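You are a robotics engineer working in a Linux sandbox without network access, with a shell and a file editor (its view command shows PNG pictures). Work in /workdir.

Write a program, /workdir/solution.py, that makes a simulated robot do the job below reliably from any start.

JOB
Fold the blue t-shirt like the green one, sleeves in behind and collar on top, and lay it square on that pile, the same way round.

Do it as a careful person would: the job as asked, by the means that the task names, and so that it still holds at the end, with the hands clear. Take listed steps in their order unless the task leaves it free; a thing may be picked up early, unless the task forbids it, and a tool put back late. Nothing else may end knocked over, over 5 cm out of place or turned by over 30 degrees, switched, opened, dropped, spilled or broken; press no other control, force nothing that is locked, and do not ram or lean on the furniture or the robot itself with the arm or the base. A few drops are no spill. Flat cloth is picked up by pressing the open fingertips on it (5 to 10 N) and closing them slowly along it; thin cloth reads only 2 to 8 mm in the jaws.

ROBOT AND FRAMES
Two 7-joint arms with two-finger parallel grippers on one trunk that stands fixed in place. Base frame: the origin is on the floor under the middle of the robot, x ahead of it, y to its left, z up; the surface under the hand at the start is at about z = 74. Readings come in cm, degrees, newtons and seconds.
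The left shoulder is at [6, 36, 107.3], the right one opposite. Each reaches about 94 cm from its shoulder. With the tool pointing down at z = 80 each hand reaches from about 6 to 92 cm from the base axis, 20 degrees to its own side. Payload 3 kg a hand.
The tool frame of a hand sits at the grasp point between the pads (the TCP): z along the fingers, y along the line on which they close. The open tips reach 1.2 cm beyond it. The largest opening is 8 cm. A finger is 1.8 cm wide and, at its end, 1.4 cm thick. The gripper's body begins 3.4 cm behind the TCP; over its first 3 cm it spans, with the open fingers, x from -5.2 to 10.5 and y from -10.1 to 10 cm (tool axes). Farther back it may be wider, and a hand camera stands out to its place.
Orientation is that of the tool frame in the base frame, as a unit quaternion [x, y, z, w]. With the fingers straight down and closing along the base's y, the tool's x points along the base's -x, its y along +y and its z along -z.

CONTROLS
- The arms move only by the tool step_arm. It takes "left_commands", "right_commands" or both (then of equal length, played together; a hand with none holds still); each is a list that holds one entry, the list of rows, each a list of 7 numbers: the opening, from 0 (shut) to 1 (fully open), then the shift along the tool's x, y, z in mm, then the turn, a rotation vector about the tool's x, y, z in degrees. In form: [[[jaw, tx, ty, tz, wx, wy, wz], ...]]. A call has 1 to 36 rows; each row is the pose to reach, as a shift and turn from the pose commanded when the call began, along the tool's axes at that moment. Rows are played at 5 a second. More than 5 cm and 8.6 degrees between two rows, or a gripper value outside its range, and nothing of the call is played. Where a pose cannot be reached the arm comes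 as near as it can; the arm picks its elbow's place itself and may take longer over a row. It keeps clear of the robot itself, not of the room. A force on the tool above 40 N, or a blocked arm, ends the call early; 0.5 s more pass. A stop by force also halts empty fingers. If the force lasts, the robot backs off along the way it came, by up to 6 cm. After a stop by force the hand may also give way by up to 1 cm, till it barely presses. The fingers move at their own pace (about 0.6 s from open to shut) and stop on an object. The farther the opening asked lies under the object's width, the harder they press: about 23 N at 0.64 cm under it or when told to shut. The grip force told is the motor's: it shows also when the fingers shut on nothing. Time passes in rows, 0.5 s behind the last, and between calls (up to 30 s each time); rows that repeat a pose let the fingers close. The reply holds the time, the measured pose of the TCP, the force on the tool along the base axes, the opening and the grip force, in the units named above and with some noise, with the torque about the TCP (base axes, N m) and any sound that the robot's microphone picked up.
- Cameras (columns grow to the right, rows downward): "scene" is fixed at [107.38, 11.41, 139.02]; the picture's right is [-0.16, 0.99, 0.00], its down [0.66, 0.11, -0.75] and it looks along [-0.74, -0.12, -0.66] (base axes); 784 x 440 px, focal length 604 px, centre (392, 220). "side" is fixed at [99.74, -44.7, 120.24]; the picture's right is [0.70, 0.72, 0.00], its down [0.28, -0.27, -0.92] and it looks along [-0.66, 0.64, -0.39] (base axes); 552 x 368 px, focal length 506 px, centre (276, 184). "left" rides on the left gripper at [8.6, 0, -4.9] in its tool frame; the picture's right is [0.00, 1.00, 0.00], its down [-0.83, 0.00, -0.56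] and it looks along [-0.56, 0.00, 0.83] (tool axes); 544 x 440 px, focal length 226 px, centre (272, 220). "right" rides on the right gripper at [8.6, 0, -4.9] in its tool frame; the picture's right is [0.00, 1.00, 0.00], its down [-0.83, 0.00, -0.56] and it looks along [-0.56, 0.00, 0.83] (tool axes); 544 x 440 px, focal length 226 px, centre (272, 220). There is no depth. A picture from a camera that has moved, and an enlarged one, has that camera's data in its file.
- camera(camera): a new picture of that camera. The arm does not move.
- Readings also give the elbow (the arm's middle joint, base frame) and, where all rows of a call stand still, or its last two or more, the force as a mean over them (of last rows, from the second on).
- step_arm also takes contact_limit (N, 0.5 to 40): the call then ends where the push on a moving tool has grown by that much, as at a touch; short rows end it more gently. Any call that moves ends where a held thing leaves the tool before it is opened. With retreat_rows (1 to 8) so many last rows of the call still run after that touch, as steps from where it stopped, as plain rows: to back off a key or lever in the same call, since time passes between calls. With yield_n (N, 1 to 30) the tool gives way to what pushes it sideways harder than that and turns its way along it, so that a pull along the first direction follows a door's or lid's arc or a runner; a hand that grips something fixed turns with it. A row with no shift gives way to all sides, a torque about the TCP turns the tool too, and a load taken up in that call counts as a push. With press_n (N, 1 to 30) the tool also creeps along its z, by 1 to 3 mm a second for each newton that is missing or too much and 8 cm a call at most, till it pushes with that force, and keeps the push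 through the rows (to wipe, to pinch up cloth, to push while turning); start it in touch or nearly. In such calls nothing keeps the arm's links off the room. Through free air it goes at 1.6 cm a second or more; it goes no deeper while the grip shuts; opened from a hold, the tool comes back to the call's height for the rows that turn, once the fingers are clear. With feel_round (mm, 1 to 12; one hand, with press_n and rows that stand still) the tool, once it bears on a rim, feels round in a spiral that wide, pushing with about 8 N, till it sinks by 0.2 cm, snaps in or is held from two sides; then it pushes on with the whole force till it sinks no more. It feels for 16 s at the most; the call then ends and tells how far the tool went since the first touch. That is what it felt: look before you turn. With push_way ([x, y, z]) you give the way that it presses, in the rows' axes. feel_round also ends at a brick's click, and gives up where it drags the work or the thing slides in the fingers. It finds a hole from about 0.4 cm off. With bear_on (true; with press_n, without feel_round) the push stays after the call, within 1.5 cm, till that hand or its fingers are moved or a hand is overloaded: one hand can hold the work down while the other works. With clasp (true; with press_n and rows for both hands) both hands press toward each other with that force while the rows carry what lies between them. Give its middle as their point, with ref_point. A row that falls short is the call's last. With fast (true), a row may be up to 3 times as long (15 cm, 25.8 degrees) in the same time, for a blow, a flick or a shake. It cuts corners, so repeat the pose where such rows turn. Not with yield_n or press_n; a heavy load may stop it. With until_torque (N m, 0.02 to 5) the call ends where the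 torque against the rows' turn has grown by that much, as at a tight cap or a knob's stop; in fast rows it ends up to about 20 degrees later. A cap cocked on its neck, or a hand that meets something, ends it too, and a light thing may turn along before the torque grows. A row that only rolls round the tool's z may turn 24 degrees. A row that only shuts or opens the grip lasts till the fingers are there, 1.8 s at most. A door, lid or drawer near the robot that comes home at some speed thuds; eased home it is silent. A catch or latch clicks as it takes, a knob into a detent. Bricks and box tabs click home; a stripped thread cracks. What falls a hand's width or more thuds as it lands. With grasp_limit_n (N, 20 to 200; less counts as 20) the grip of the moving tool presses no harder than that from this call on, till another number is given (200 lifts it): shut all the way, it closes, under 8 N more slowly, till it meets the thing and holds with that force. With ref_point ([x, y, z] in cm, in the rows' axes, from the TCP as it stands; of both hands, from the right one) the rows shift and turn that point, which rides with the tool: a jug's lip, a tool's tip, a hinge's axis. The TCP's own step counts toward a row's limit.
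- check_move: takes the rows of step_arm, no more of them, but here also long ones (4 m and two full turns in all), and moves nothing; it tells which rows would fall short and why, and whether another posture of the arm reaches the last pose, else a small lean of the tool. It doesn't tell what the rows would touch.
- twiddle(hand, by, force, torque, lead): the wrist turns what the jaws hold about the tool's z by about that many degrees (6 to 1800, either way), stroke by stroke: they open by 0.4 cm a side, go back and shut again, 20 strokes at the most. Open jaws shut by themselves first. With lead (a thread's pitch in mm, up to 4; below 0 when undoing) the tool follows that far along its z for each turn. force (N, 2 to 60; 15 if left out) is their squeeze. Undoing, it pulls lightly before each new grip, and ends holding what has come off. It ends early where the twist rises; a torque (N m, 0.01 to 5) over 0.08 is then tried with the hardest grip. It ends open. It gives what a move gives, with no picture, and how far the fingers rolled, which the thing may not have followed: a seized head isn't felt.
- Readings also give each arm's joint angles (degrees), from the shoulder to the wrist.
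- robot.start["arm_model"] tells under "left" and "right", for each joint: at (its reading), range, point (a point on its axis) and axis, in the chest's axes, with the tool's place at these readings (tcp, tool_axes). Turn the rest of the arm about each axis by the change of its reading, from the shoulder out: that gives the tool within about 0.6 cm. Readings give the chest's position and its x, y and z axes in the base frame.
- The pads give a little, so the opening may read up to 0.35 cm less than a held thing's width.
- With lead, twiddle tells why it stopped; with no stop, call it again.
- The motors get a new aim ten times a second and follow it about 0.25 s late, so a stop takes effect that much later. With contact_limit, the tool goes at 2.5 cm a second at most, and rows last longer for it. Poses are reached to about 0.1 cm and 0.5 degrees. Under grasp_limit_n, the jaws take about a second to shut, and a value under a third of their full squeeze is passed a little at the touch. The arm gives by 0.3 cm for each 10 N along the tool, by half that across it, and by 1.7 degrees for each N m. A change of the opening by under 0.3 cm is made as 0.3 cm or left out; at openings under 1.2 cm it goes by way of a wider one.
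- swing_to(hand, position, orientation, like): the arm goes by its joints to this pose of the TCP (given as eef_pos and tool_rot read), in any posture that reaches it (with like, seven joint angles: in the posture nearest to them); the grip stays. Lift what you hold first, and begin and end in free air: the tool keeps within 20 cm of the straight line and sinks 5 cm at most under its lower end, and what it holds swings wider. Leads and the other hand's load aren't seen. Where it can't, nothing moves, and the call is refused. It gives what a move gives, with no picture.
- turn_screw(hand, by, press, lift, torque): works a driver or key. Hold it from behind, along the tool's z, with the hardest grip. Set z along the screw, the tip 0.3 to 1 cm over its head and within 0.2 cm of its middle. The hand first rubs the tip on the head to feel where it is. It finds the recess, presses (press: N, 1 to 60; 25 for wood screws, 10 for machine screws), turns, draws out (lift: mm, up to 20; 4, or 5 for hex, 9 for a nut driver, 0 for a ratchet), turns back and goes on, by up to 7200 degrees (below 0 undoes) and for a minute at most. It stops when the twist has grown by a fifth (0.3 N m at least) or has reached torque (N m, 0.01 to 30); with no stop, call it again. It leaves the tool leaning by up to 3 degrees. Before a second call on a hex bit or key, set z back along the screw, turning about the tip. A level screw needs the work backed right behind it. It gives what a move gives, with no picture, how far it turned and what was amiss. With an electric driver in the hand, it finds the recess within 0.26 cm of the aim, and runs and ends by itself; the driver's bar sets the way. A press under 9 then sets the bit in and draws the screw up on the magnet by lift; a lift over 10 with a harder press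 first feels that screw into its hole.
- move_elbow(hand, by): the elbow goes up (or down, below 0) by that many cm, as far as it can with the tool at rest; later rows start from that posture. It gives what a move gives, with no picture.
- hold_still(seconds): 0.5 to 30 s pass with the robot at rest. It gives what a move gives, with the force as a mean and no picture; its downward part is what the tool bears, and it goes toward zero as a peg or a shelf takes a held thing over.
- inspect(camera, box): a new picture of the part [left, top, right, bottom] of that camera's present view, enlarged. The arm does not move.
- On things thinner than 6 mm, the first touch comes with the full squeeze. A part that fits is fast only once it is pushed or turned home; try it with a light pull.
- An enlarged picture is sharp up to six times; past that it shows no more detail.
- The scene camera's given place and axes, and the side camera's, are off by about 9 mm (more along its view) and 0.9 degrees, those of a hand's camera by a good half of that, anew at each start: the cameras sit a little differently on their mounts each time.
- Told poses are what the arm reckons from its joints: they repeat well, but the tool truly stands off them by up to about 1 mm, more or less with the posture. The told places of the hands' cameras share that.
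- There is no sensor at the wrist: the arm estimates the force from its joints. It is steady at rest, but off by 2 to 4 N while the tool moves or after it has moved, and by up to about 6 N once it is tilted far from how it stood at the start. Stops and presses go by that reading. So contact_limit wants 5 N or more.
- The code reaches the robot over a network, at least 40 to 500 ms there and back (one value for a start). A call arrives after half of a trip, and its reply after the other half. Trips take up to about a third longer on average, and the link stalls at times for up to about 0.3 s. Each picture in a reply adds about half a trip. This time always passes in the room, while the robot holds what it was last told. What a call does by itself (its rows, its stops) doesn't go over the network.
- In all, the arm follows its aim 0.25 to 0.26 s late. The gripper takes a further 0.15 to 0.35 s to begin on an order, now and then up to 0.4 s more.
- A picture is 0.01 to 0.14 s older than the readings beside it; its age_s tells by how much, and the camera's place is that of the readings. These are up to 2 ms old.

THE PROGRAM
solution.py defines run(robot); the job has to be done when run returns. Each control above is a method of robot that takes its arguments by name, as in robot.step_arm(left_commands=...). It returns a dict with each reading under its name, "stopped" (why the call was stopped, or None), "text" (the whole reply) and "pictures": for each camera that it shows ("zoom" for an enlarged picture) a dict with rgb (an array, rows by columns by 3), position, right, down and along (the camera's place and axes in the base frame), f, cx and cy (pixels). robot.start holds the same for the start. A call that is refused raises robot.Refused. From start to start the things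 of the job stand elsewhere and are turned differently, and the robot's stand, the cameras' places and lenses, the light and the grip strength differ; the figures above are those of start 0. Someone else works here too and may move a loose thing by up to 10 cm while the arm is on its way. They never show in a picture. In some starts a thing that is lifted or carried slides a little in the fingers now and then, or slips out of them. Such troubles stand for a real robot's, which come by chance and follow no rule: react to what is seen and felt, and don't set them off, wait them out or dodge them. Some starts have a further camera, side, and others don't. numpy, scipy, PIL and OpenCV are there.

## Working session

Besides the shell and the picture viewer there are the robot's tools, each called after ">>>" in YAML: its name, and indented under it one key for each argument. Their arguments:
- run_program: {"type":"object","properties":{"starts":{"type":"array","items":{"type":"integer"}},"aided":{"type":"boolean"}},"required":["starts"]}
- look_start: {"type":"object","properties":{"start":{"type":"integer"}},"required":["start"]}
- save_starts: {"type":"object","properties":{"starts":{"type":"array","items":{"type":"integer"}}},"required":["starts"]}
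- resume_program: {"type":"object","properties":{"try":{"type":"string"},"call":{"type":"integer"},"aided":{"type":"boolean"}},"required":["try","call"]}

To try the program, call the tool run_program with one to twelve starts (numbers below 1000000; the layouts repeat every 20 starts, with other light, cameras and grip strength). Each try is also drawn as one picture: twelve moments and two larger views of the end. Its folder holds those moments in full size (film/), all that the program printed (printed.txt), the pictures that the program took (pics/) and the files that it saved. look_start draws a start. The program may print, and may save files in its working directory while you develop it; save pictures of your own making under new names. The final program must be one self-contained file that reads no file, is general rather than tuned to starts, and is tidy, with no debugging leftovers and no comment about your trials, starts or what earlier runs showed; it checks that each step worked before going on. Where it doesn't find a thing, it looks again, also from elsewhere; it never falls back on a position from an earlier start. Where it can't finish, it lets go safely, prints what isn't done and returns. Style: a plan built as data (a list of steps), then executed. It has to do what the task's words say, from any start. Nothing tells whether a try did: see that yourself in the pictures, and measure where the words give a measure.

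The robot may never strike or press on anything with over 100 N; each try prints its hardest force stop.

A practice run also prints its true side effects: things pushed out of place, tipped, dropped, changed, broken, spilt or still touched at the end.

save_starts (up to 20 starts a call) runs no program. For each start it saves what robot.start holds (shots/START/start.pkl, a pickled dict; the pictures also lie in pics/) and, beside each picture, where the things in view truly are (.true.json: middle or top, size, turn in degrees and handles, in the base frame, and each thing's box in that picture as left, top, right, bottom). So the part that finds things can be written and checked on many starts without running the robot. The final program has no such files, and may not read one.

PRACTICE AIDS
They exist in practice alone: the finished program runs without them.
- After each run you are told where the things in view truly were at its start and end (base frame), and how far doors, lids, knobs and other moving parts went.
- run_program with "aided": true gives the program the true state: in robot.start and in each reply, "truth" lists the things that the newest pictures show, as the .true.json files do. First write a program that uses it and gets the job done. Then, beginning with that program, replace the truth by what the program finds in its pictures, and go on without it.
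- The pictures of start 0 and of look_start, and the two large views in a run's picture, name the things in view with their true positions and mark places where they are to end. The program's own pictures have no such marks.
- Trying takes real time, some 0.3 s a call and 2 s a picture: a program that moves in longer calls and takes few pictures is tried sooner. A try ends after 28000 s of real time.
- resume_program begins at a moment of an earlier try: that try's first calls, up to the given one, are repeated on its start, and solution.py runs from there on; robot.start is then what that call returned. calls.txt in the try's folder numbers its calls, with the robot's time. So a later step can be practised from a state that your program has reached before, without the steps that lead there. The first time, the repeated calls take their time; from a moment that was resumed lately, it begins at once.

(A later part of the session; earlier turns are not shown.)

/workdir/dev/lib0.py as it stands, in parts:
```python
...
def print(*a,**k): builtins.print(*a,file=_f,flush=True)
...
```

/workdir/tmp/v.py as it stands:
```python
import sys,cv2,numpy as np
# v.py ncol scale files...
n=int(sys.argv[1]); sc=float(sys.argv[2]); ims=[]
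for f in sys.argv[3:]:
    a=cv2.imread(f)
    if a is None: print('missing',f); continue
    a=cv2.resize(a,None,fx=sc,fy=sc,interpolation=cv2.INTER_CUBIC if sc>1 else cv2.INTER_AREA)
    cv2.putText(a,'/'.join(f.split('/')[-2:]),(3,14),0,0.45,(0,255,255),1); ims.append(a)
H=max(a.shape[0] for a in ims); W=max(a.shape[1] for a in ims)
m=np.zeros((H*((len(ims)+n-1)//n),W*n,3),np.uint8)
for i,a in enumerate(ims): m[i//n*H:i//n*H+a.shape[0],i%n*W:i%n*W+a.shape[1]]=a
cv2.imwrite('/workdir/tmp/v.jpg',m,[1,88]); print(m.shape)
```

>>> run_program:
  starts: [1,2,3,4,5,6,7,8,9,10,12,16]
  aided: true

```text
start 1: the program ran to its end; ended at 69 s after 43 calls; force stops 0; side effects: wh tee is still touched; picture: runs/027_start1/film.png
truly, at the start (base frame, cm): blue t-shirt middle [68.4, 0.3, 76.6], its own corners (two of the hem, then the upper outer ends) [[70.2, -0.2, 74.1], [66.5, 5.3, 74.1], [64.1, 8.8, 74.5], [75.5, -6.6, 74.1]], the middle of its top edge [67.6, 11.8, 74.1], 24% lying open; folded green t-shirt middle [69.9, -35.4, 77.1], turned -66.0 degrees; folded grey t-shirt middle [70.6, -34.7, 75.0], turned -68.0 degrees; wooden peg middle [90.0, -27.5, 74.8], turned -10.0 degrees; tub middle [85.0, 45.5, 76.5], turned -90.0 degrees
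truly, at the end (base frame, cm): blue t-shirt middle [68.9, -3.2, 123.9], its own corners (two of the hem, then the upper outer ends) [[69.0, -6.4, 110.1], [69.0, -2.1, 109.6], [70.4, -0.5, 114.3], [75.9, -4.9, 117.1]], the middle of its top edge [64.5, 2.7, 122.1], 14% lying open

start 2: the program ran to its end; ended at 19 s after 11 calls; force stops 0; side effects: wh tee is still touched; picture: runs/027_start2/film.png
truly, at the start (base frame, cm): blue t-shirt middle [71.2, 4.6, 76.6], its own corners (two of the hem, then the upper outer ends) [[72.9, 3.8, 74.1], [69.9, 9.8, 74.1], [68.0, 13.5, 74.5], [77.3, -3.2, 74.1]], the middle of its top edge [71.9, 16.0, 74.1], 24% lying open; folded green t-shirt middle [69.6, -34.8, 77.1], turned -87.0 degrees; folded grey t-shirt middle [70.7, -34.2, 75.0], turned -90.0 degrees; wooden peg middle [90.0, -32.5, 74.8], turned -10.0 degrees; tub middle [85.0, 40.5, 76.5], turned -90.0 degrees
truly, at the end (base frame, cm): blue t-shirt middle [71.4, 4.5, 75.6], its own corners (two of the hem, then the upper outer ends) [[73.4, 3.8, 74.1], [69.8, 9.7, 74.1], [68.1, 13.5, 74.6], [77.4, -3.2, 74.1]], the middle of its top edge [72.0, 16.2, 74.2], 25% lying open; tub middle [85.0, 40.5, 76.5], turned -90.0 degrees; folded grey t-shirt middle [70.7, -34.2, 75.0], turned -90.0 degrees; folded green t-shirt middle [69.6, -34.8, 77.1], turned -87.0 degrees; wooden peg middle [90.0, -32.5, 74.8], turned -10.0 degrees

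start 3: the program ran to its end; ended at 95 s after 43 calls; force stops 0; side effects: none; picture: runs/027_start3/film.png
truly, at the start (base frame, cm): blue t-shirt middle [69.4, 1.3, 76.6], its own corners (two of the hem, then the upper outer ends) [[71.2, 0.8, 74.1], [67.5, 6.3, 74.1], [65.1, 9.8, 74.5], [76.4, -5.6, 74.1]], the middle of its top edge [68.7, 12.8, 74.1], 24% lying open; tub middle [90.0, 35.5, 76.5], turned -90.0 degrees; folded green t-shirt middle [73.4, -36.4, 77.1], turned -82.0 degrees; folded grey t-shirt middle [74.6, -35.4, 75.0], turned -85.0 degrees
truly, at the end (base frame, cm): blue t-shirt middle [83.8, 4.1, 74.5], its own corners (two of the hem, then the upper outer ends) [[73.9, -12.0, 75.0], [85.7, -21.6, 75.2], [64.7, 6.3, 74.4], [76.3, 22.9, 74.5]], the middle of its top edge [85.6, 22.6, 74.6], 58% lying open

start 4: the program ran to its end; ended at 43 s after 24 calls; force stops 0; side effects: none; picture: runs/027_start4/film.png
truly, at the start (base frame, cm): blue t-shirt middle [66.7, 17.2, 76.6], its own corners (two of the hem, then the upper outer ends) [[68.5, 16.9, 74.1], [64.3, 22.0, 74.1], [61.6, 25.3, 74.5], [74.3, 11.0, 74.1]], the middle of its top edge [64.9, 28.6, 74.1], 24% lying open; folded green t-shirt middle [69.4, -30.0, 77.1], turned -100.0 degrees; folded grey t-shirt middle [70.4, -30.3, 75.0], turned -103.0 degrees
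truly, at the end (base frame, cm): blue t-shirt middle [70.8, 3.9, 75.7], its own corners (two of the hem, then the upper outer ends) [[77.9, -15.0, 84.8], [70.8, -11.6, 74.2], [56.9, 14.9, 74.4], [68.1, -2.1, 74.1]], the middle of its top edge [73.5, 21.2, 74.2], 44% lying open

start 5: the program ran to its end; ended at 85 s after 43 calls; force stops 0; side effects: wh tee is still touched; picture: runs/027_start5/film.png
truly, at the start (base frame, cm): blue t-shirt middle [68.2, 16.9, 76.6], its own corners (two of the hem, then the upper outer ends) [[70.1, 16.7, 74.1], [65.3, 21.4, 74.1], [62.3, 24.4, 74.5], [76.5, 11.5, 74.1]], the middle of its top edge [65.2, 28.0, 74.1], 24% lying open; folded green t-shirt middle [66.4, -16.7, 77.1], turned -92.0 degrees; folded grey t-shirt middle [67.4, -16.6, 75.0], turned -94.0 degrees
truly, at the end (base frame, cm): blue t-shirt middle [68.7, 14.1, 125.7], its own corners (two of the hem, then the upper outer ends) [[68.5, 8.8, 113.3], [69.4, 12.6, 112.1], [69.5, 15.9, 114.6], [74.3, 12.4, 122.2]], the middle of its top edge [66.7, 21.2, 122.4], 14% lying open; folded green t-shirt middle [66.4, -16.7, 77.1], turned -92.0 degrees; folded grey t-shirt middle [67.4, -16.6, 75.0], turned -94.0 degrees

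start 6: the program ran to its end; ended at 93 s after 43 calls; force stops 0; side effects: none; picture: runs/027_start6/film.png
truly, at the start (base frame, cm): blue t-shirt middle [66.9, -5.6, 76.6], its own corners (two of the hem, then the upper outer ends) [[68.4, -6.8, 74.1], [66.9, -0.3, 74.1], [65.9, 3.8, 74.5], [71.0, -14.6, 74.1]], the middle of its top edge [70.3, 5.4, 74.1], 24% lying open; folded green t-shirt middle [69.8, -34.1, 77.1], turned -83.0 degrees; folded grey t-shirt middle [71.0, -33.2, 75.0], turned -86.0 degrees; tub middle [85.0, 40.5, 76.5], turned -90.0 degrees
truly, at the end (base frame, cm): blue t-shirt middle [75.3, -1.2, 74.9], its own corners (two of the hem, then the upper outer ends) [[66.6, 11.4, 74.4], [78.7, 21.8, 74.2], [56.7, 2.2, 74.1], [75.8, -17.7, 77.0]], the middle of its top edge [75.0, -16.8, 74.2], 59% lying open

start 7: the program ran to its end; ended at 19 s after 11 calls; force stops 0; side effects: wh tee is still touched; picture: runs/027_start7/film.png
truly, at the start (base frame, cm): blue t-shirt middle [69.2, -3.6, 76.6], its own corners (two of the hem, then the upper outer ends) [[70.9, -4.4, 74.1], [68.2, 1.7, 74.1], [66.5, 5.5, 74.5], [74.9, -11.6, 74.1]], the middle of its top edge [70.6, 7.9, 74.1], 24% lying open; folded green t-shirt middle [69.6, -36.1, 77.1], turned -82.0 degrees; folded grey t-shirt middle [70.7, -35.0, 75.0], turned -84.0 degrees; wooden peg middle [90.0, -32.5, 74.8], turned -10.0 degrees
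truly, at the end (base frame, cm): blue t-shirt middle [69.3, -3.6, 75.7], its own corners (two of the hem, then the upper outer ends) [[71.5, -4.1, 74.1], [68.3, 1.8, 74.1], [66.4, 5.4, 74.7], [74.9, -11.7, 74.1]], the middle of its top edge [69.9, 8.3, 74.2], 24% lying open; folded grey t-shirt middle [70.7, -35.0, 75.0], turned -84.0 degrees; folded green t-shirt middle [69.6, -36.1, 77.1], turned -82.0 degrees; wooden peg middle [90.0, -32.5, 74.8], turned -10.0 degrees

start 8: the program ran to its end; ended at 71 s after 43 calls; force stops 0; side effects: wh tee is still touched; picture: runs/027_start8/film.png
truly, at the start (base frame, cm): blue t-shirt middle [67.8, -9.3, 76.6], its own corners (two of the hem, then the upper outer ends) [[69.7, -9.7, 74.1], [65.5, -4.5, 74.1], [62.9, -1.2, 74.5], [75.4, -15.7, 74.1]], the middle of its top edge [66.3, 2.1, 74.1], 24% lying open; folded green t-shirt middle [71.2, -30.7, 77.1], turned -101.0 degrees; folded grey t-shirt middle [72.2, -30.9, 75.0], turned -104.0 degrees; tub middle [85.0, 35.5, 76.5], turned -90.0 degrees
truly, at the end (base frame, cm): blue t-shirt middle [70.1, -3.5, 128.0], its own corners (two of the hem, then the upper outer ends) [[71.5, -5.6, 112.7], [74.0, -1.4, 113.4], [68.6, -0.6, 123.3], [72.7, -8.6, 124.8]], the middle of its top edge [71.8, 4.6, 124.8], 11% lying open

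start 9: the program ran to its end; ended at 109 s after 52 calls; force stops 0; side effects: none; picture: runs/027_start9/film.png
truly, at the start (base frame, cm): blue t-shirt middle [71.2, -7.7, 76.6], its own corners (two of the hem, then the upper outer ends) [[72.6, -9.0, 74.1], [71.7, -2.4, 74.1], [71.1, 1.8, 74.5], [74.5, -17.1, 74.1]], the middle of its top edge [75.7, 2.9, 74.1], 24% lying open; folded green t-shirt middle [68.8, -48.3, 77.1], turned -106.0 degrees; folded grey t-shirt middle [69.8, -48.2, 75.0], turned -109.0 degrees; tub middle [85.0, 30.5, 76.5], turned -90.0 degrees
truly, at the end (base frame, cm): blue t-shirt middle [78.9, -6.2, 74.6], its own corners (two of the hem, then the upper outer ends) [[67.7, 6.5, 74.2], [84.7, 19.9, 74.5], [60.2, -4.7, 74.3], [75.5, -26.8, 74.8]], the middle of its top edge [77.6, -24.3, 74.2], 59% lying open

start 10: the program ran to its end; ended at 95 s after 43 calls; force stops 0; side effects: none; picture: runs/027_start10/film.png
truly, at the start (base frame, cm): blue t-shirt middle [76.2, -3.7, 76.6], its own corners (two of the hem, then the upper outer ends) [[77.7, -4.8, 74.1], [76.0, 1.6, 74.1], [74.8, 5.7, 74.5], [80.5, -12.6, 74.1]], the middle of its top edge [79.2, 7.4, 74.1], 24% lying open; folded green t-shirt middle [73.4, -30.9, 77.1], turned -86.0 degrees; folded grey t-shirt middle [74.6, -30.3, 75.0], turned -89.0 degrees
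truly, at the end (base frame, cm): blue t-shirt middle [79.2, 6.4, 74.6], its own corners (two of the hem, then the upper outer ends) [[74.8, 13.9, 74.6], [86.8, 31.9, 74.6], [56.6, 15.1, 74.4], [85.6, -16.5, 76.4]], the middle of its top edge [68.6, -8.5, 74.2], 72% lying open

start 12: the program ran to its end; ended at 20 s after 11 calls; force stops 0; side effects: wh tee is still touched; picture: runs/027_start12/film.png
truly, at the start (base frame, cm): blue t-shirt middle [67.7, 12.1, 76.6], its own corners (two of the hem, then the upper outer ends) [[69.2, 11.0, 74.1], [67.2, 17.4, 74.1], [65.8, 21.4, 74.5], [72.5, 3.5, 74.1]], the middle of its top edge [70.1, 23.3, 74.1], 24% lying open; folded green t-shirt middle [68.9, -34.9, 77.1], turned -114.0 degrees; folded grey t-shirt middle [69.8, -34.4, 75.0], turned -117.0 degrees
truly, at the end (base frame, cm): blue t-shirt middle [67.8, 12.0, 75.7], its own corners (two of the hem, then the upper outer ends) [[69.7, 11.1, 74.1], [67.0, 17.2, 74.1], [65.7, 21.1, 74.6], [72.6, 3.5, 74.1]], the middle of its top edge [70.0, 23.8, 74.2], 24% lying open; tub middle [85.0, 45.5, 76.5], turned -90.0 degrees; folded green t-shirt middle [68.9, -34.9, 77.1], turned -114.0 degrees; folded grey t-shirt middle [69.8, -34.4, 75.0], turned -117.0 degrees

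start 16: the program ran to its end; ended at 28 s after 13 calls; force stops 0; side effects: wh tee is still touched; picture: runs/027_start16/film.png
truly, at the start (base frame, cm): blue t-shirt middle [67.0, -19.3, 76.6], its own corners (two of the hem, then the upper outer ends) [[68.9, -19.3, 74.1], [63.6, -15.2, 74.1], [60.2, -12.7, 74.5], [75.9, -23.6, 74.1]], the middle of its top edge [62.6, -8.7, 74.1], 24% lying open; folded green t-shirt middle [69.8, -43.5, 77.1], turned -80.0 degrees; folded grey t-shirt middle [70.9, -42.3, 75.0], turned -83.0 degrees
truly, at the end (base frame, cm): blue t-shirt middle [69.9, -9.6, 127.8], its own corners (two of the hem, then the upper outer ends) [[71.9, -10.5, 112.7], [72.1, -7.1, 113.1], [66.4, -9.9, 122.9], [75.7, -11.7, 125.0]], the middle of its top edge [67.4, -1.4, 124.0], 12% lying open; tub middle [85.0, 25.5, 76.5], turned -90.0 degrees
```

```bash
cd /workdir; n=$(ls runs | tail -1 | cut -c1-3); for d in runs/${n}_*; do echo $d; grep -E "TIP|Failed|Error|REFUSED|TRUTH.*blue|short" $d/log.txt | cut -c1-220; done; python3 tmp/v.py 4 1.4 runs/${n}_*/diag.png
```

```text
runs/027_start1
[  421] TIP [ 64.3   0.9 108. ] hook [ 65.7  -4.4 135.9]
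[  440] TIP [ 64.5   1.3 108.5] hook [ 65.7  -4.4 135.9]
[  558] TIP [ 64.3   0.9 108. ] hook [ 65.7  -4.4 135.9]
[  586] TIP [ 64.5   0.9 109. ] hook [ 65.7  -4.4 135.9]
[  697] TIP [ 64.3   0.9 108. ] hook [ 65.7  -4.4 135.9]
[  714] TIP [ 64.5   1.2 108.5] hook [ 65.7  -4.4 135.9]
    raise Failed("the lowest tip of the shirt was missed")
<run_path>.Failed: the lowest tip of the shirt was missed
runs/027_start10
[  512] TIP [ 69.7   0.6 108.5] hook [ 71.   -4.2 135.6]
[  534] TIP [ 69.6   0.7 108.5] hook [ 71.   -4.2 135.6]
[  828] TIP [ 73.2   5.3 104. ] hook [ 70.6   9.8 146. ]
[  848] TIP [ 69.   2. 104.] hook [ 70.6   9.8 146. ]
[  986] TRUTH diag_r blue t-shirt [79.2, 6.4, 74.6] None [[74.8, 13.9, 74.6], [86.8, 31.9, 74.6], [56.6, 15.1, 74.4], [85.6, -16.5, 76.4]] [68.6, -8.5, 74.2] 0.72
runs/027_start12
    raise Failed(f"the arm was stopped: {stopped}")
<run_path>.Failed: the arm was stopped: stopped in row 4 (left hand): the held thing left the tool; the commanded pose is now the measured one
runs/027_start16
    raise Failed(f"the arm was stopped: {self.state['stopped']}")
<run_path>.Failed: the arm was stopped: stopped (left hand): the arm was blocked; the commanded pose is now the measured one
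runs/027_start2
    raise Failed(f"the arm was stopped: {stopped}")
<run_path>.Failed: the arm was stopped: stopped in row 4 (left hand): the held thing left the tool; the commanded pose is now the measured one
runs/027_start3
[  477] TIP [ 72.4   1.1 110.5] hook [ 71.    7.8 135.7]
[  507] TIP [ 72.7   1.2 110.5] hook [ 71.    7.8 135.7]
[  774] TIP [ 68.9   4.  103.5] hook [ 70.9  -6.4 146. ]
[  788] TIP [ 69.1   4.1 104. ] hook [ 70.9  -6.4 146. ]
[  938] TRUTH diag_r blue t-shirt [83.8, 4.1, 74.5] None [[73.9, -12.0, 75.0], [85.7, -21.6, 75.2], [64.7, 6.3, 74.4], [76.3, 22.9, 74.5]] [85.6, 22.6, 74.6] 0.58
runs/027_start4
[  404] TIP [ 68.8   2.9 110.5] hook [ 66.4  10.8 135.7]
[  438] TIP [ 68.8   2.9 111. ] hook [ 66.4  10.8 135.7]
    raise Failed(f"the arm was stopped: {stopped}")
<run_path>.Failed: the arm was stopped: stopped in row 1 (right hand): the held thing left the tool; the commanded pose is now the measured one
runs/027_start5
[  527] TIP [ 63.2   7.2 109. ] hook [ 65.5  16.1 135.6]
[  553] TIP [ 63.2   7.2 109.5] hook [ 65.5  16.1 135.6]
[  721] TIP [ 63.2   7.2 109. ] hook [ 65.5  16.1 135.6]
[  753] TIP [ 63.4   7.4 110. ] hook [ 65.5  16.1 135.6]
[  878] TIP [ 63.2   7.2 109. ] hook [ 65.5  16.1 135.6]
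[  897] TIP [ 63.1   7.1 109. ] hook [ 65.5  16.1 135.6]
    raise Failed("the lowest tip of the shirt was missed")
<run_path>.Failed: the lowest tip of the shirt was missed
runs/027_start6
[  441] TIP [ 66.2  -0.8 108. ] hook [ 66.7  -5.5 135.8]
[  476] TIP [ 66.3  -1.  108.5] hook [ 66.7  -5.5 135.8]
[  724] TIP [ 65.7   0.4 101. ] hook [ 66.5   8.6 146. ]
[  746] TIP [ 65.7   0.4 101. ] hook [ 66.5   8.6 146. ]
[  896] TRUTH diag_r blue t-shirt [75.3, -1.2, 74.9] None [[66.6, 11.4, 74.4], [78.7, 21.8, 74.2], [56.7, 2.2, 74.1], [75.8, -17.7, 77.0]] [75.0, -16.8, 74.2] 0.59
runs/027_start7
    raise Failed(f"the arm was stopped: {stopped}")
<run_path>.Failed: the arm was stopped: stopped in row 4 (right hand): the held thing left the tool; the commanded pose is now the measured one
runs/027_start8
[  517] TIP [ 66.8   2.4 109. ] hook [ 66.2  -4.8 135.5]
[  550] TIP [ 67.4   2.1 110. ] hook [ 66.2  -4.8 135.5]
[  714] TIP [ 66.7   2.4 109. ] hook [ 66.2  -4.8 135.5]
[  740] TIP [ 66.8   2.3 110. ] hook [ 66.2  -4.8 135.5]
[  858] TIP [ 66.7   2.4 109. ] hook [ 66.2  -4.8 135.5]
[  875] TIP [ 67.3   2.1 110. ] hook [ 66.2  -4.8 135.5]
    raise Failed("the lowest tip of the shirt was missed")
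<run_path>.Failed: the lowest tip of the shirt was missed
runs/027_start9
[  445] TIP [ 65.4  -3.6 107.5] hook [ 66.7  -9.1 135.7]
[  465] TIP [ 65.4  -3.6 107.5] hook [ 66.7  -9.1 135.7]
[  596] TIP [ 65.3  -3.8 107.5] hook [ 66.7  -9.1 135.7]
[  630] TIP [ 65.3  -3.8 108. ] hook [ 66.7  -9.1 135.7]
[  877] TIP [ 64.3  -4.7 104.5] hook [ 66.3   4.8 146. ]
[  890] TIP [ 64.1  -4.6 105. ] hook [ 66.3   4.8 146. ]
[ 1031] TRUTH diag_r blue t-shirt [78.9, -6.2, 74.6] None [[67.7, 6.5, 74.2], [84.7, 19.9, 74.5], [60.2, -4.7, 74.3], [75.5, -26.8, 74.8]] [77.6, -24.3, 74.2] 0.59
(336, 2016, 3)
```

View /workdir/tmp/v.jpg

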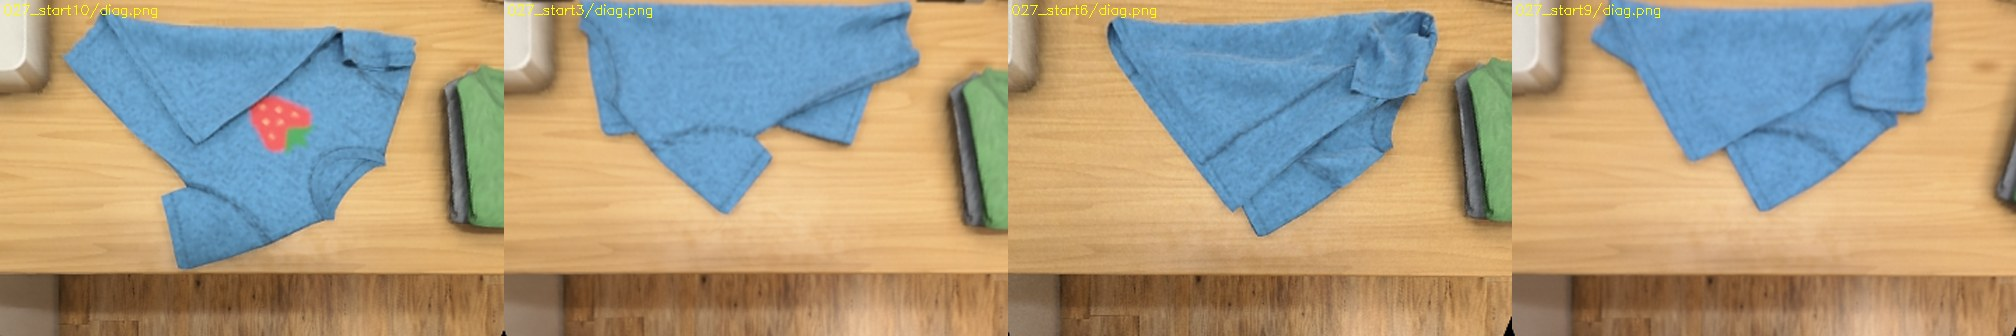

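```bash
cd /workdir; cut -c1-250 runs/027_start1/log.txt | head -48; tail -12 runs/027_start16/log.txt | cut -c1-250 | head -5; grep -B6 Traceback runs/027_start4/log.txt | cut -c1-250;  grep -B3 Traceback runs/027_start2/log.txt | cut -c1-250; cat > tmp/pk.py <<'EOF'
import sys,pickle,cv2,os
# pk.py run nums... -> writes pngs next to pkl, prints names
for a in sys.argv[1:]:
    p=pickle.load(open(a,'rb')); cv2.imwrite(a[:-4]+'.png',p['rgb'][:,:,::-1]); print(a[:-4]+'.png')
EOF
python3 tmp/v.py 4 0.9 $(python3 tmp/pk.py runs/027_start{1,5,8}/p00{4,5,6,9}.pkl)
```

```text
[    2] 1s swing swing<survey<run l:[57.0,24.0,114.0]F[0,1,2]w8.00q[6,-1,6,107,2,83,12] 
[    4] PIC p001 survey<run<<module>
[    4] PLAN 1 ((68+22j), 74.0, (28, 42)) {}
[    6] 3s swing swing<survey<run r:[57.0,-24.0,114.0]F[-2,-1,-1]w8.00q[7,0,6,107,2,83,12] 
[    7] PIC p002 survey<run<<module>
[    7] PLAN 2 ((68-22j), 74.0, (28, 42)) {}
[    7] PLAN 2 ((68-25j), 78.0, (28, 42)) {}
[    7] SURVEY 50.599999999999994 Frame(centre=np.complex128(69.69034652028904-34.98040307472487j), turn=np.float64(23.0)) 4.512126827855333 165 {'left': (array([ 0.4, -0.4,  1. ]), np.float64(0.0024479804161566705)), 'right': (array([-0. ,  0.7, -0.
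[   10] 5s swing swing<rest<look l:[44.0,42.0,106.0]F[0,-1,1]w8.00q[-7,-28,-2,149,-1,59,0] 
[   13] 7s swing swing<look<find_shirt r:[58.6,4.6,112.0]F[0,-1,0]w8.00q[35,26,1,74,5,88,36] 
[   14] PIC p003 look<find_shirt<pick_up
[   14] PLAN 3 ((67.6+4.512126827855333j), 74.3, (24, 40)) {}
[   15] 8s swing swing<rest<pick_up l:[44.0,42.0,106.0]F[-1,-1,0]w8.00q[-8,-28,-2,149,-1,60,1] 
[   17] 10s swing swing<pick_up<run r:[67.4,-0.1,96.0]F[-1,-2,2]w8.00q[6,39,31,84,-22,63,12] 
[   34] 11s step_ pinch<pick_up<run r:[67.5,0.0,77.1]F[-4,1,6]w4.80q[12,56,24,83,-27,46,15] 
[  222] 18s step_ pinch<pick_up<run r:[67.5,-0.0,77.0]F[-2,1,8]w0.64q[11,56,24,84,-27,46,14] 
[  250] 20s step_ pick_up<run<<module> r:[67.4,-0.1,88.8]F[-2,0,0]w0.61q[9,44,27,86,-22,56,12] 
[  299] 23s step_ pick_up<run<<module> r:[65.7,-4.4,135.9]F[1,0,2]w0.58q[4,-3,29,111,43,-4,-41] 
[  354] 28s swing swing<take_lowest<hang_by_corner l:[65.8,20.6,102.0]F[0,2,0]w8.00q[-70,94,91,115,-33,49,-68] 
[  372] 30s hold_ take_lowest<hang_by_corner<run 
[  374] PIC p004 take_lowest<hang_by_corner<run
[  418] 34s step_ take_lowest<hang_by_corner<run l:[49.4,11.8,101.9]F[-1,0,-2]w8.00q[-38,-32,66,155,144,48,-130] 
[  421] PIC p005 take_lowest<hang_by_corner<run
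[  421] TIP [ 64.3   0.9 108. ] hook [ 65.7  -4.4 135.9]
[  438] 35s step_ take_lowest<hang_by_corner<run l:[57.6,15.3,110.0]F[-1,1,-2]w8.00q[-53,-10,59,142,116,74,-137] 
[  440] PIC p006 take_lowest<hang_by_corner<run
[  440] TIP [ 64.5   1.3 108.5] hook [ 65.7  -4.4 135.9]
[  466] 38s step_ take_lowest<hang_by_corner<run l:[64.9,0.5,110.5]F[-2,1,-3]w8.00q[-33,24,63,116,117,38,-150] 
[  479] 39s step_ take_lowest<hang_by_corner<run l:[64.9,0.5,110.5]F[-1,0,-2]w0.00q[-33,24,63,116,117,38,-150] 
[  500] 42s step_ take_lowest<hang_by_corner<run l:[57.7,15.7,110.5]F[0,1,-2]w8.00q[-57,-12,62,142,117,75,-136] 
[  515] 43s step_ take_lowest<hang_by_corner<run l:[65.6,20.6,102.0]F[0,2,-1]w8.00q[-47,30,51,113,56,62,-124] 
[  532] 45s hold_ take_lowest<hang_by_corner<run 
[  535] PIC p007 take_lowest<hang_by_corner<run
[  556] 47s step_ take_lowest<hang_by_corner<run l:[49.4,11.8,102.0]F[-1,-1,-2]w8.00q[-37,-32,66,155,144,48,-130] 
[  558] PIC p008 take_lowest<hang_by_corner<run
[  558] TIP [ 64.3   0.9 108. ] hook [ 65.7  -4.4 135.9]
[  584] 49s step_ take_lowest<hang_by_corner<run l:[61.5,16.6,110.0]F[-1,2,-1]w8.00q[-55,14,59,126,89,71,-134] 
[  586] PIC p009 take_lowest<hang_by_corner<run
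[  586] TIP [ 64.5   0.9 109. ] hook [ 65.7  -4.4 135.9]
[  608] 51s step_ take_lowest<hang_by_corner<run l:[64.7,0.1,111.9]F[-1,3,-2]w8.00q[-33,27,61,112,94,48,-134] 
[  625] 53s step_ take_lowest<hang_by_corner<run l:[64.7,0.0,111.9]F[-1,3,-2]w0.00q[-33,27,61,112,94,48,-134] 
[  645] 55s step_ take_lowest<hang_by_corner<run l:[61.7,16.6,112.0]F[1,1,-2]w8.00q[-58,11,61,126,90,72,-132] 
[  658] 57s step_ take_lowest<hang_by_corner<run l:[65.7,20.6,102.0]F[0,2,-1]w8.00q[-44,28,48,113,58,63,-124] 
[  674] 59s hold_ take_lowest<hang_by_corner<run 
[  675] PIC p010 take_lowest<hang_by_corner<run
[  695] 61s step_ take_lowest<hang_by_corner<run l:[49.5,11.8,102.0]F[-1,0,-2]w8.00q[-35,-30,64,155,144,46,-132] 
[  696] PIC p011 take_lowest<hang_by_corner<run
[  697] TIP [ 64.3   0.9 108. ] hook [ 65.7  -4.4 135.9]
    pick_up(job); hang_by_corner(job); lay_by_diagonal(job)
                  ~~~~~~~~~~~~~~^^^^^
  File "solution.py", line 554, in hang_by_corner
    take_lowest(job)
    ~~~~~~~~~~~^^^^^
[  438] PIC p006 take_lowest<hang_by_corner<run
[  438] TIP [ 68.8   2.9 111. ] hook [ 66.4  10.8 135.7]
[  470] 37s step_ take_lowest<hang_by_corner<run r:[69.1,3.8,112.9]F[0,0,-1]w8.00q[-21,30,57,103,111,31,-145] 
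[  494] 39s step_ take_lowest<hang_by_corner<run r:[69.2,3.7,112.9]F[0,0,-1]w0.17q[-21,30,57,103,111,31,-145] 
[  543] 42s step_ level_hands<hang_by_corner<run l:[64.4,18.6,127.7]F[2,2,2]w0.62q[7,-11,4,115,47,43,-64] r:[64.3,-3.3,127.9]F[0,1,0]w0.16q[-19,-3,46,108,38,33,-47] 
[  574] 43s step_ hang_by_corner<run<<module> l:[64.4,18.7,127.7]F[1,2,3]w8.00q[7,-11,4,115,47,43,-64] stopped in row 1 (right hand): the held thing left the tool; the commanded pose is now the measured one
[  574] Traceback (most recent call last):
[   22] 14s swing swing<pick_up<run l:[71.2,4.6,96.0]F[0,-2,-2]w8.00q[8,40,24,80,-18,64,9] 
[   43] 16s step_ pinch<pick_up<run l:[71.3,4.4,77.1]F[0,-1,3]w4.80q[11,57,19,79,-21,47,11] 
[  122] 19s step_ pinch<pick_up<run l:[71.5,4.5,77.0]F[1,2,3]w2.23q[11,57,19,79,-22,47,11] stopped in row 4 (left hand): the held thing left the tool; the commanded pose is now the measured one
[  122] Traceback (most recent call last):
(1188, 1960, 3)
```

View /workdir/tmp/v.jpg

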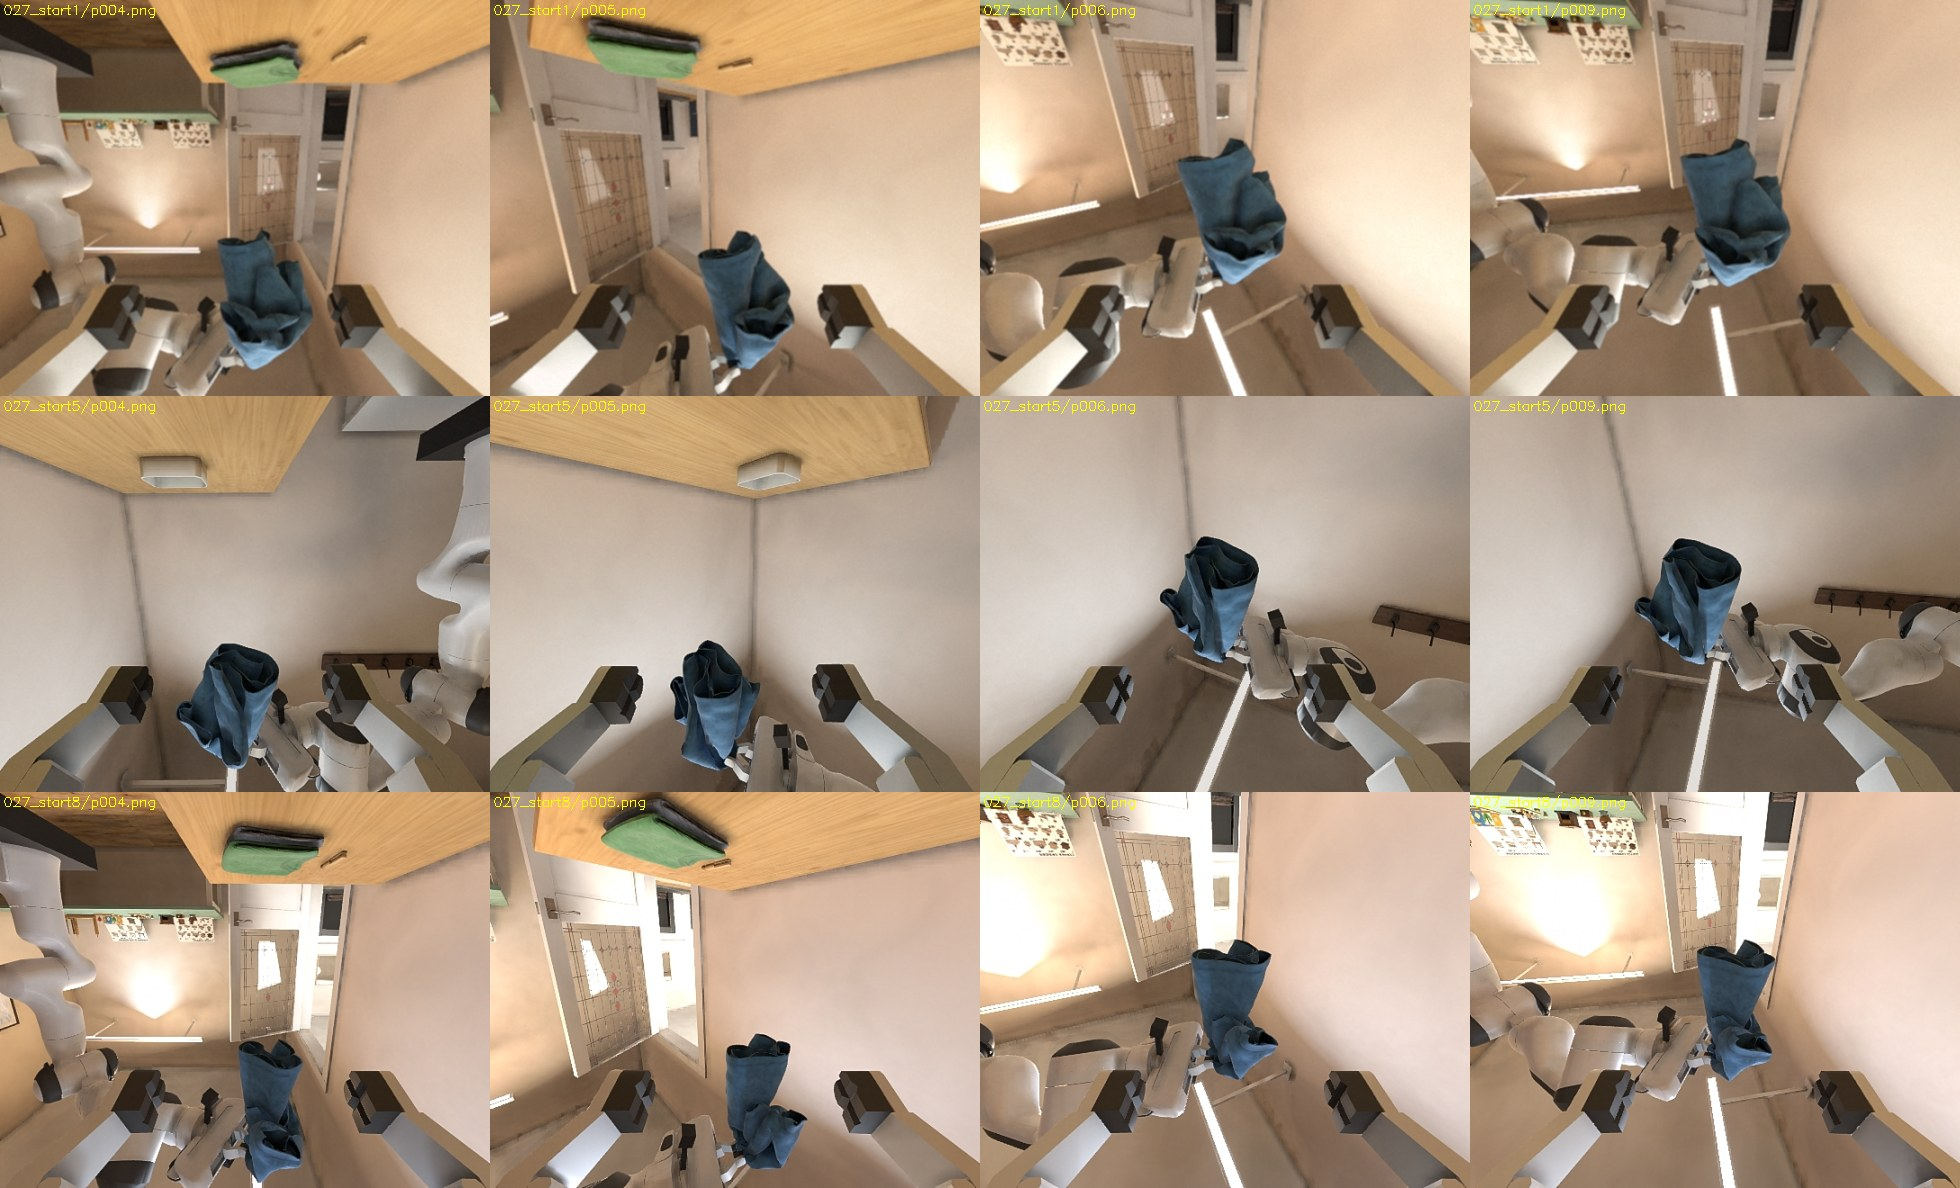

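```bash
cd /workdir; grep -B4 Traceback runs/027_start16/log.txt | cut -c1-250; grep -h "swing<take_lowest" runs/027_*/log.txt | cut -c1-200; grep -h -E "level_hands|drag_onto" runs/027_start{3,6,9,10}/log.txt | cut -c1-230;  ls runs/027_start16/film; python3 tmp/v.py 2 1 runs/027_start16/film.png
```

```text
[  244] 20s step_ pinch<pick_up<run r:[66.5,-20.4,77.0]F[1,1,7]w0.78q[-7,43,21,108,-26,34,17] 
[  279] 21s step_ pick_up<run<<module> r:[66.3,-20.7,88.7]F[0,2,-2]w0.78q[-11,29,27,111,-18,44,12] 
[  341] 24s step_ pick_up<run<<module> r:[66.1,-11.1,135.7]F[-1,-2,0]w0.71q[12,-7,16,111,71,2,-69] 
[  396] 28s swing swing<take_lowest<hang_by_corner l:[64.5,12.4,98.9]F[2,-1,1]w7.99q[-56,64,79,115,-5,40,-71] stopped (left hand): the arm was blocked; the commanded pose is now the measured one the left forearm leant on something, up to 51 N
[  396] Traceback (most recent call last):
[  354] 28s swing swing<take_lowest<hang_by_corner l:[65.8,20.6,102.0]F[0,2,0]w8.00q[-70,94,91,115,-33,49,-68] 
[  419] 29s swing swing<take_lowest<hang_by_corner l:[71.0,20.8,102.0]F[0,1,3]w7.99q[-62,92,90,103,-28,52,-73] 
[  787] 58s swing swing<take_lowest<lay_by_diagonal r:[70.6,-15.2,102.0]F[0,0,0]w7.99q[-57,86,87,105,-21,44,-75] 
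[  396] 28s swing swing<take_lowest<hang_by_corner l:[64.5,12.4,98.9]F[2,-1,1]w7.99q[-56,64,79,115,-5,40,-71] stopped (left hand): the arm was blocked; the commanded pose is now the measured one the l
[  405] 33s swing swing<take_lowest<hang_by_corner r:[71.0,-17.2,102.0]F[-2,4,1]w7.99q[-58,87,88,103,-22,47,-75] 
[  708] 58s swing swing<take_lowest<lay_by_diagonal l:[70.8,18.6,102.0]F[0,1,-1]w7.99q[-60,83,86,104,-16,47,-79] 
[  310] 26s swing swing<take_lowest<hang_by_corner r:[66.4,-14.2,102.0]F[0,2,-2]w8.00q[-62,79,85,115,-13,37,-79] 
[  436] 36s swing swing<take_lowest<hang_by_corner r:[65.5,-9.0,102.0]F[0,1,1]w8.01q[-56,77,84,116,-11,32,-78] 
[  334] 26s swing swing<take_lowest<hang_by_corner l:[66.8,19.5,102.0]F[-1,-3,0]w8.00q[-67,94,90,113,-33,49,-68] 
[  671] 51s swing swing<take_lowest<lay_by_diagonal r:[66.5,-16.4,102.0]F[-2,0,1]w8.00q[-64,89,88,114,-28,43,-70] 
[  425] 29s swing swing<take_lowest<hang_by_corner l:[66.1,20.1,102.1]F[0,-2,4]w8.01q[-68,94,90,114,-33,49,-68] 
[  367] 27s swing swing<take_lowest<hang_by_corner l:[66.6,16.0,102.0]F[-2,-2,-3]w8.01q[-63,85,87,114,-22,42,-74] 
[  831] 69s swing swing<take_lowest<lay_by_diagonal r:[66.4,-20.2,102.0]F[0,-2,-2]w8.01q[-68,94,90,114,-33,49,-68] 
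[  613] 49s step_ level_hands<hang_by_corner<run l:[69.0,12.4,127.6]F[1,2,2]w0.43q[-20,-1,37,105,43,38,-58] r:[69.0,-9.9,128.0]F[0,2,-2]w0.24q[-17,1,37,104,39,36,-54] 
[  862] 75s step_ level_hands<lay_by_diagonal<run l:[60.1,20.9,118.1]F[1,3,1]w0.38q[-44,-24,48,130,75,51,-87] r:[59.9,-18.3,118.0]F[-1,2,-2]w0.24q[-21,-18,32,131,68,39,-82] 
[  879] 77s step_ drag_onto_table<lay_by_diagonal<run l:[51.1,22.0,112.0]F[1,2,3]w0.38q[-47,-50,56,142,57,56,-40] r:[50.9,-19.3,112.0]F[0,1,-2]w0.24q[-32,-39,49,143,44,45,-31] 
[  916] 81s step_ drag_onto_table<lay_by_diagonal<run l:[86.0,21.8,81.0]F[0,2,4]w0.38q[-143,-80,122,54,66,62,-20] r:[86.0,-19.3,81.1]F[0,-1,0]w0.24q[-146,-75,135,52,52,57,-17] 
[  924] 83s step_ drag_onto_table<lay_by_diagonal<run l:[86.0,21.8,95.0]F[0,2,2]w6.45q[-141,-70,116,54,62,73,-19] r:[86.0,-19.4,94.9]F[0,-2,-1]w6.37q[-145,-64,132,53,46,68,-15] 
[  581] 42s step_ level_hands<hang_by_corner<run l:[64.4,13.9,128.0]F[0,-3,0]w0.16q[-44,-16,54,112,59,48,-67] r:[64.6,-8.2,127.8]F[-1,1,0]w0.45q[2,-6,20,111,42,35,-54] 
[  809] 70s step_ level_hands<lay_by_diagonal<run l:[55.4,23.8,118.0]F[2,-1,0]w0.16q[-36,-32,36,139,75,55,-89] r:[55.4,-18.0,118.0]F[-1,0,1]w0.32q[-39,-34,46,137,79,53,-85] 
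[  826] 72s step_ drag_onto_table<lay_by_diagonal<run l:[46.4,24.8,112.1]F[1,-2,0]w0.16q[-40,-57,48,150,55,59,-40] r:[46.4,-19.1,112.0]F[0,1,1]w0.32q[-39,-58,52,147,59,61,-42] 
[  868] 77s step_ drag_onto_table<lay_by_diagonal<run l:[81.3,24.6,80.9]F[1,-1,-1]w0.16q[-133,-72,122,76,68,56,-29] r:[81.4,-19.0,81.1]F[-1,0,-1]w0.32q[-130,-76,118,72,71,60,-28] 
[  884] 81s step_ drag_onto_table<lay_by_diagonal<run l:[81.3,24.6,94.9]F[0,-1,0]w6.37q[-130,-62,114,77,61,67,-27] r:[81.4,-19.0,95.0]F[-2,1,1]w6.40q[-127,-66,111,72,65,70,-26] 
[  737] 59s step_ level_hands<hang_by_corner<run l:[64.3,6.7,128.0]F[-2,-2,-2]w0.42q[-27,-7,49,110,46,36,-54] r:[64.5,-15.2,127.8]F[0,0,-1]w0.64q[0,-10,14,114,46,40,-61] 
[  966] 87s step_ level_hands<lay_by_diagonal<run l:[55.2,14.6,118.0]F[-1,0,1]w0.42q[-20,-27,36,137,73,39,-80] r:[55.2,-23.4,118.0]F[0,-1,0]w0.45q[-43,-36,42,139,78,60,-90] 
[  980] 90s step_ drag_onto_table<lay_by_diagonal<run l:[46.3,15.5,112.0]F[-2,-2,0]w0.42q[-27,-47,48,146,50,51,-35] r:[46.2,-24.4,112.0]F[0,1,0]w0.45q[-44,-62,50,150,60,64,-43] 
[ 1010] 95s step_ drag_onto_table<lay_by_diagonal<run l:[81.2,15.6,81.0]F[0,-1,-1]w0.42q[-133,-71,129,70,59,54,-25] r:[81.1,-24.1,81.0]F[-2,-2,0]w0.45q[-131,-76,117,76,73,60,-30] 
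[ 1020] 98s step_ drag_onto_table<lay_by_diagonal<run l:[81.2,15.6,94.9]F[-1,0,1]w6.41q[-130,-60,123,71,52,64,-22] r:[81.1,-24.1,95.0]F[0,0,0]w6.44q[-128,-66,109,76,66,70,-28] 
[  690] 49s step_ level_hands<hang_by_corner<run l:[68.8,16.7,128.0]F[0,2,0]w0.39q[-31,-4,43,106,47,43,-64] r:[69.0,-5.4,127.6]F[0,0,-1]w0.48q[-5,4,30,101,34,33,-48] 
[  908] 75s step_ level_hands<lay_by_diagonal<run l:[59.8,25.0,118.0]F[0,0,-1]w0.38q[-34,-21,34,132,70,49,-89] r:[59.8,-13.6,118.1]F[1,1,-2]w0.27q[-38,-22,52,129,75,42,-81] 
[  930] 77s step_ drag_onto_table<lay_by_diagonal<run l:[50.8,26.0,112.0]F[2,1,0]w0.36q[-42,-46,50,146,50,50,-35] r:[50.8,-14.5,112.0]F[2,0,-2]w0.27q[-42,-46,59,139,56,53,-39] 
[  960] 81s step_ drag_onto_table<lay_by_diagonal<run l:[85.9,26.1,81.2]F[0,0,-2]w0.32q[-146,-75,130,58,58,58,-21] r:[85.8,-14.3,80.9]F[-1,-1,2]w0.27q[-139,-81,124,52,66,58,-21] 
[  973] 84s step_ drag_onto_table<lay_by_diagonal<run l:[85.9,26.2,95.0]F[1,-2,-2]w6.43q[-144,-64,125,60,52,68,-19] r:[85.8,-14.2,95.0]F[2,2,-2]w6.38q[-136,-70,118,54,62,68,-20] 
00_0s.png
01_0s.png
02_6s.png
03_6s.png
04_12s.png
05_12s.png
06_20s.png
07_20s.png
08_28s.png
09_28s.png
10_28s.png
11_28s.png
(1000, 2560, 3)
```

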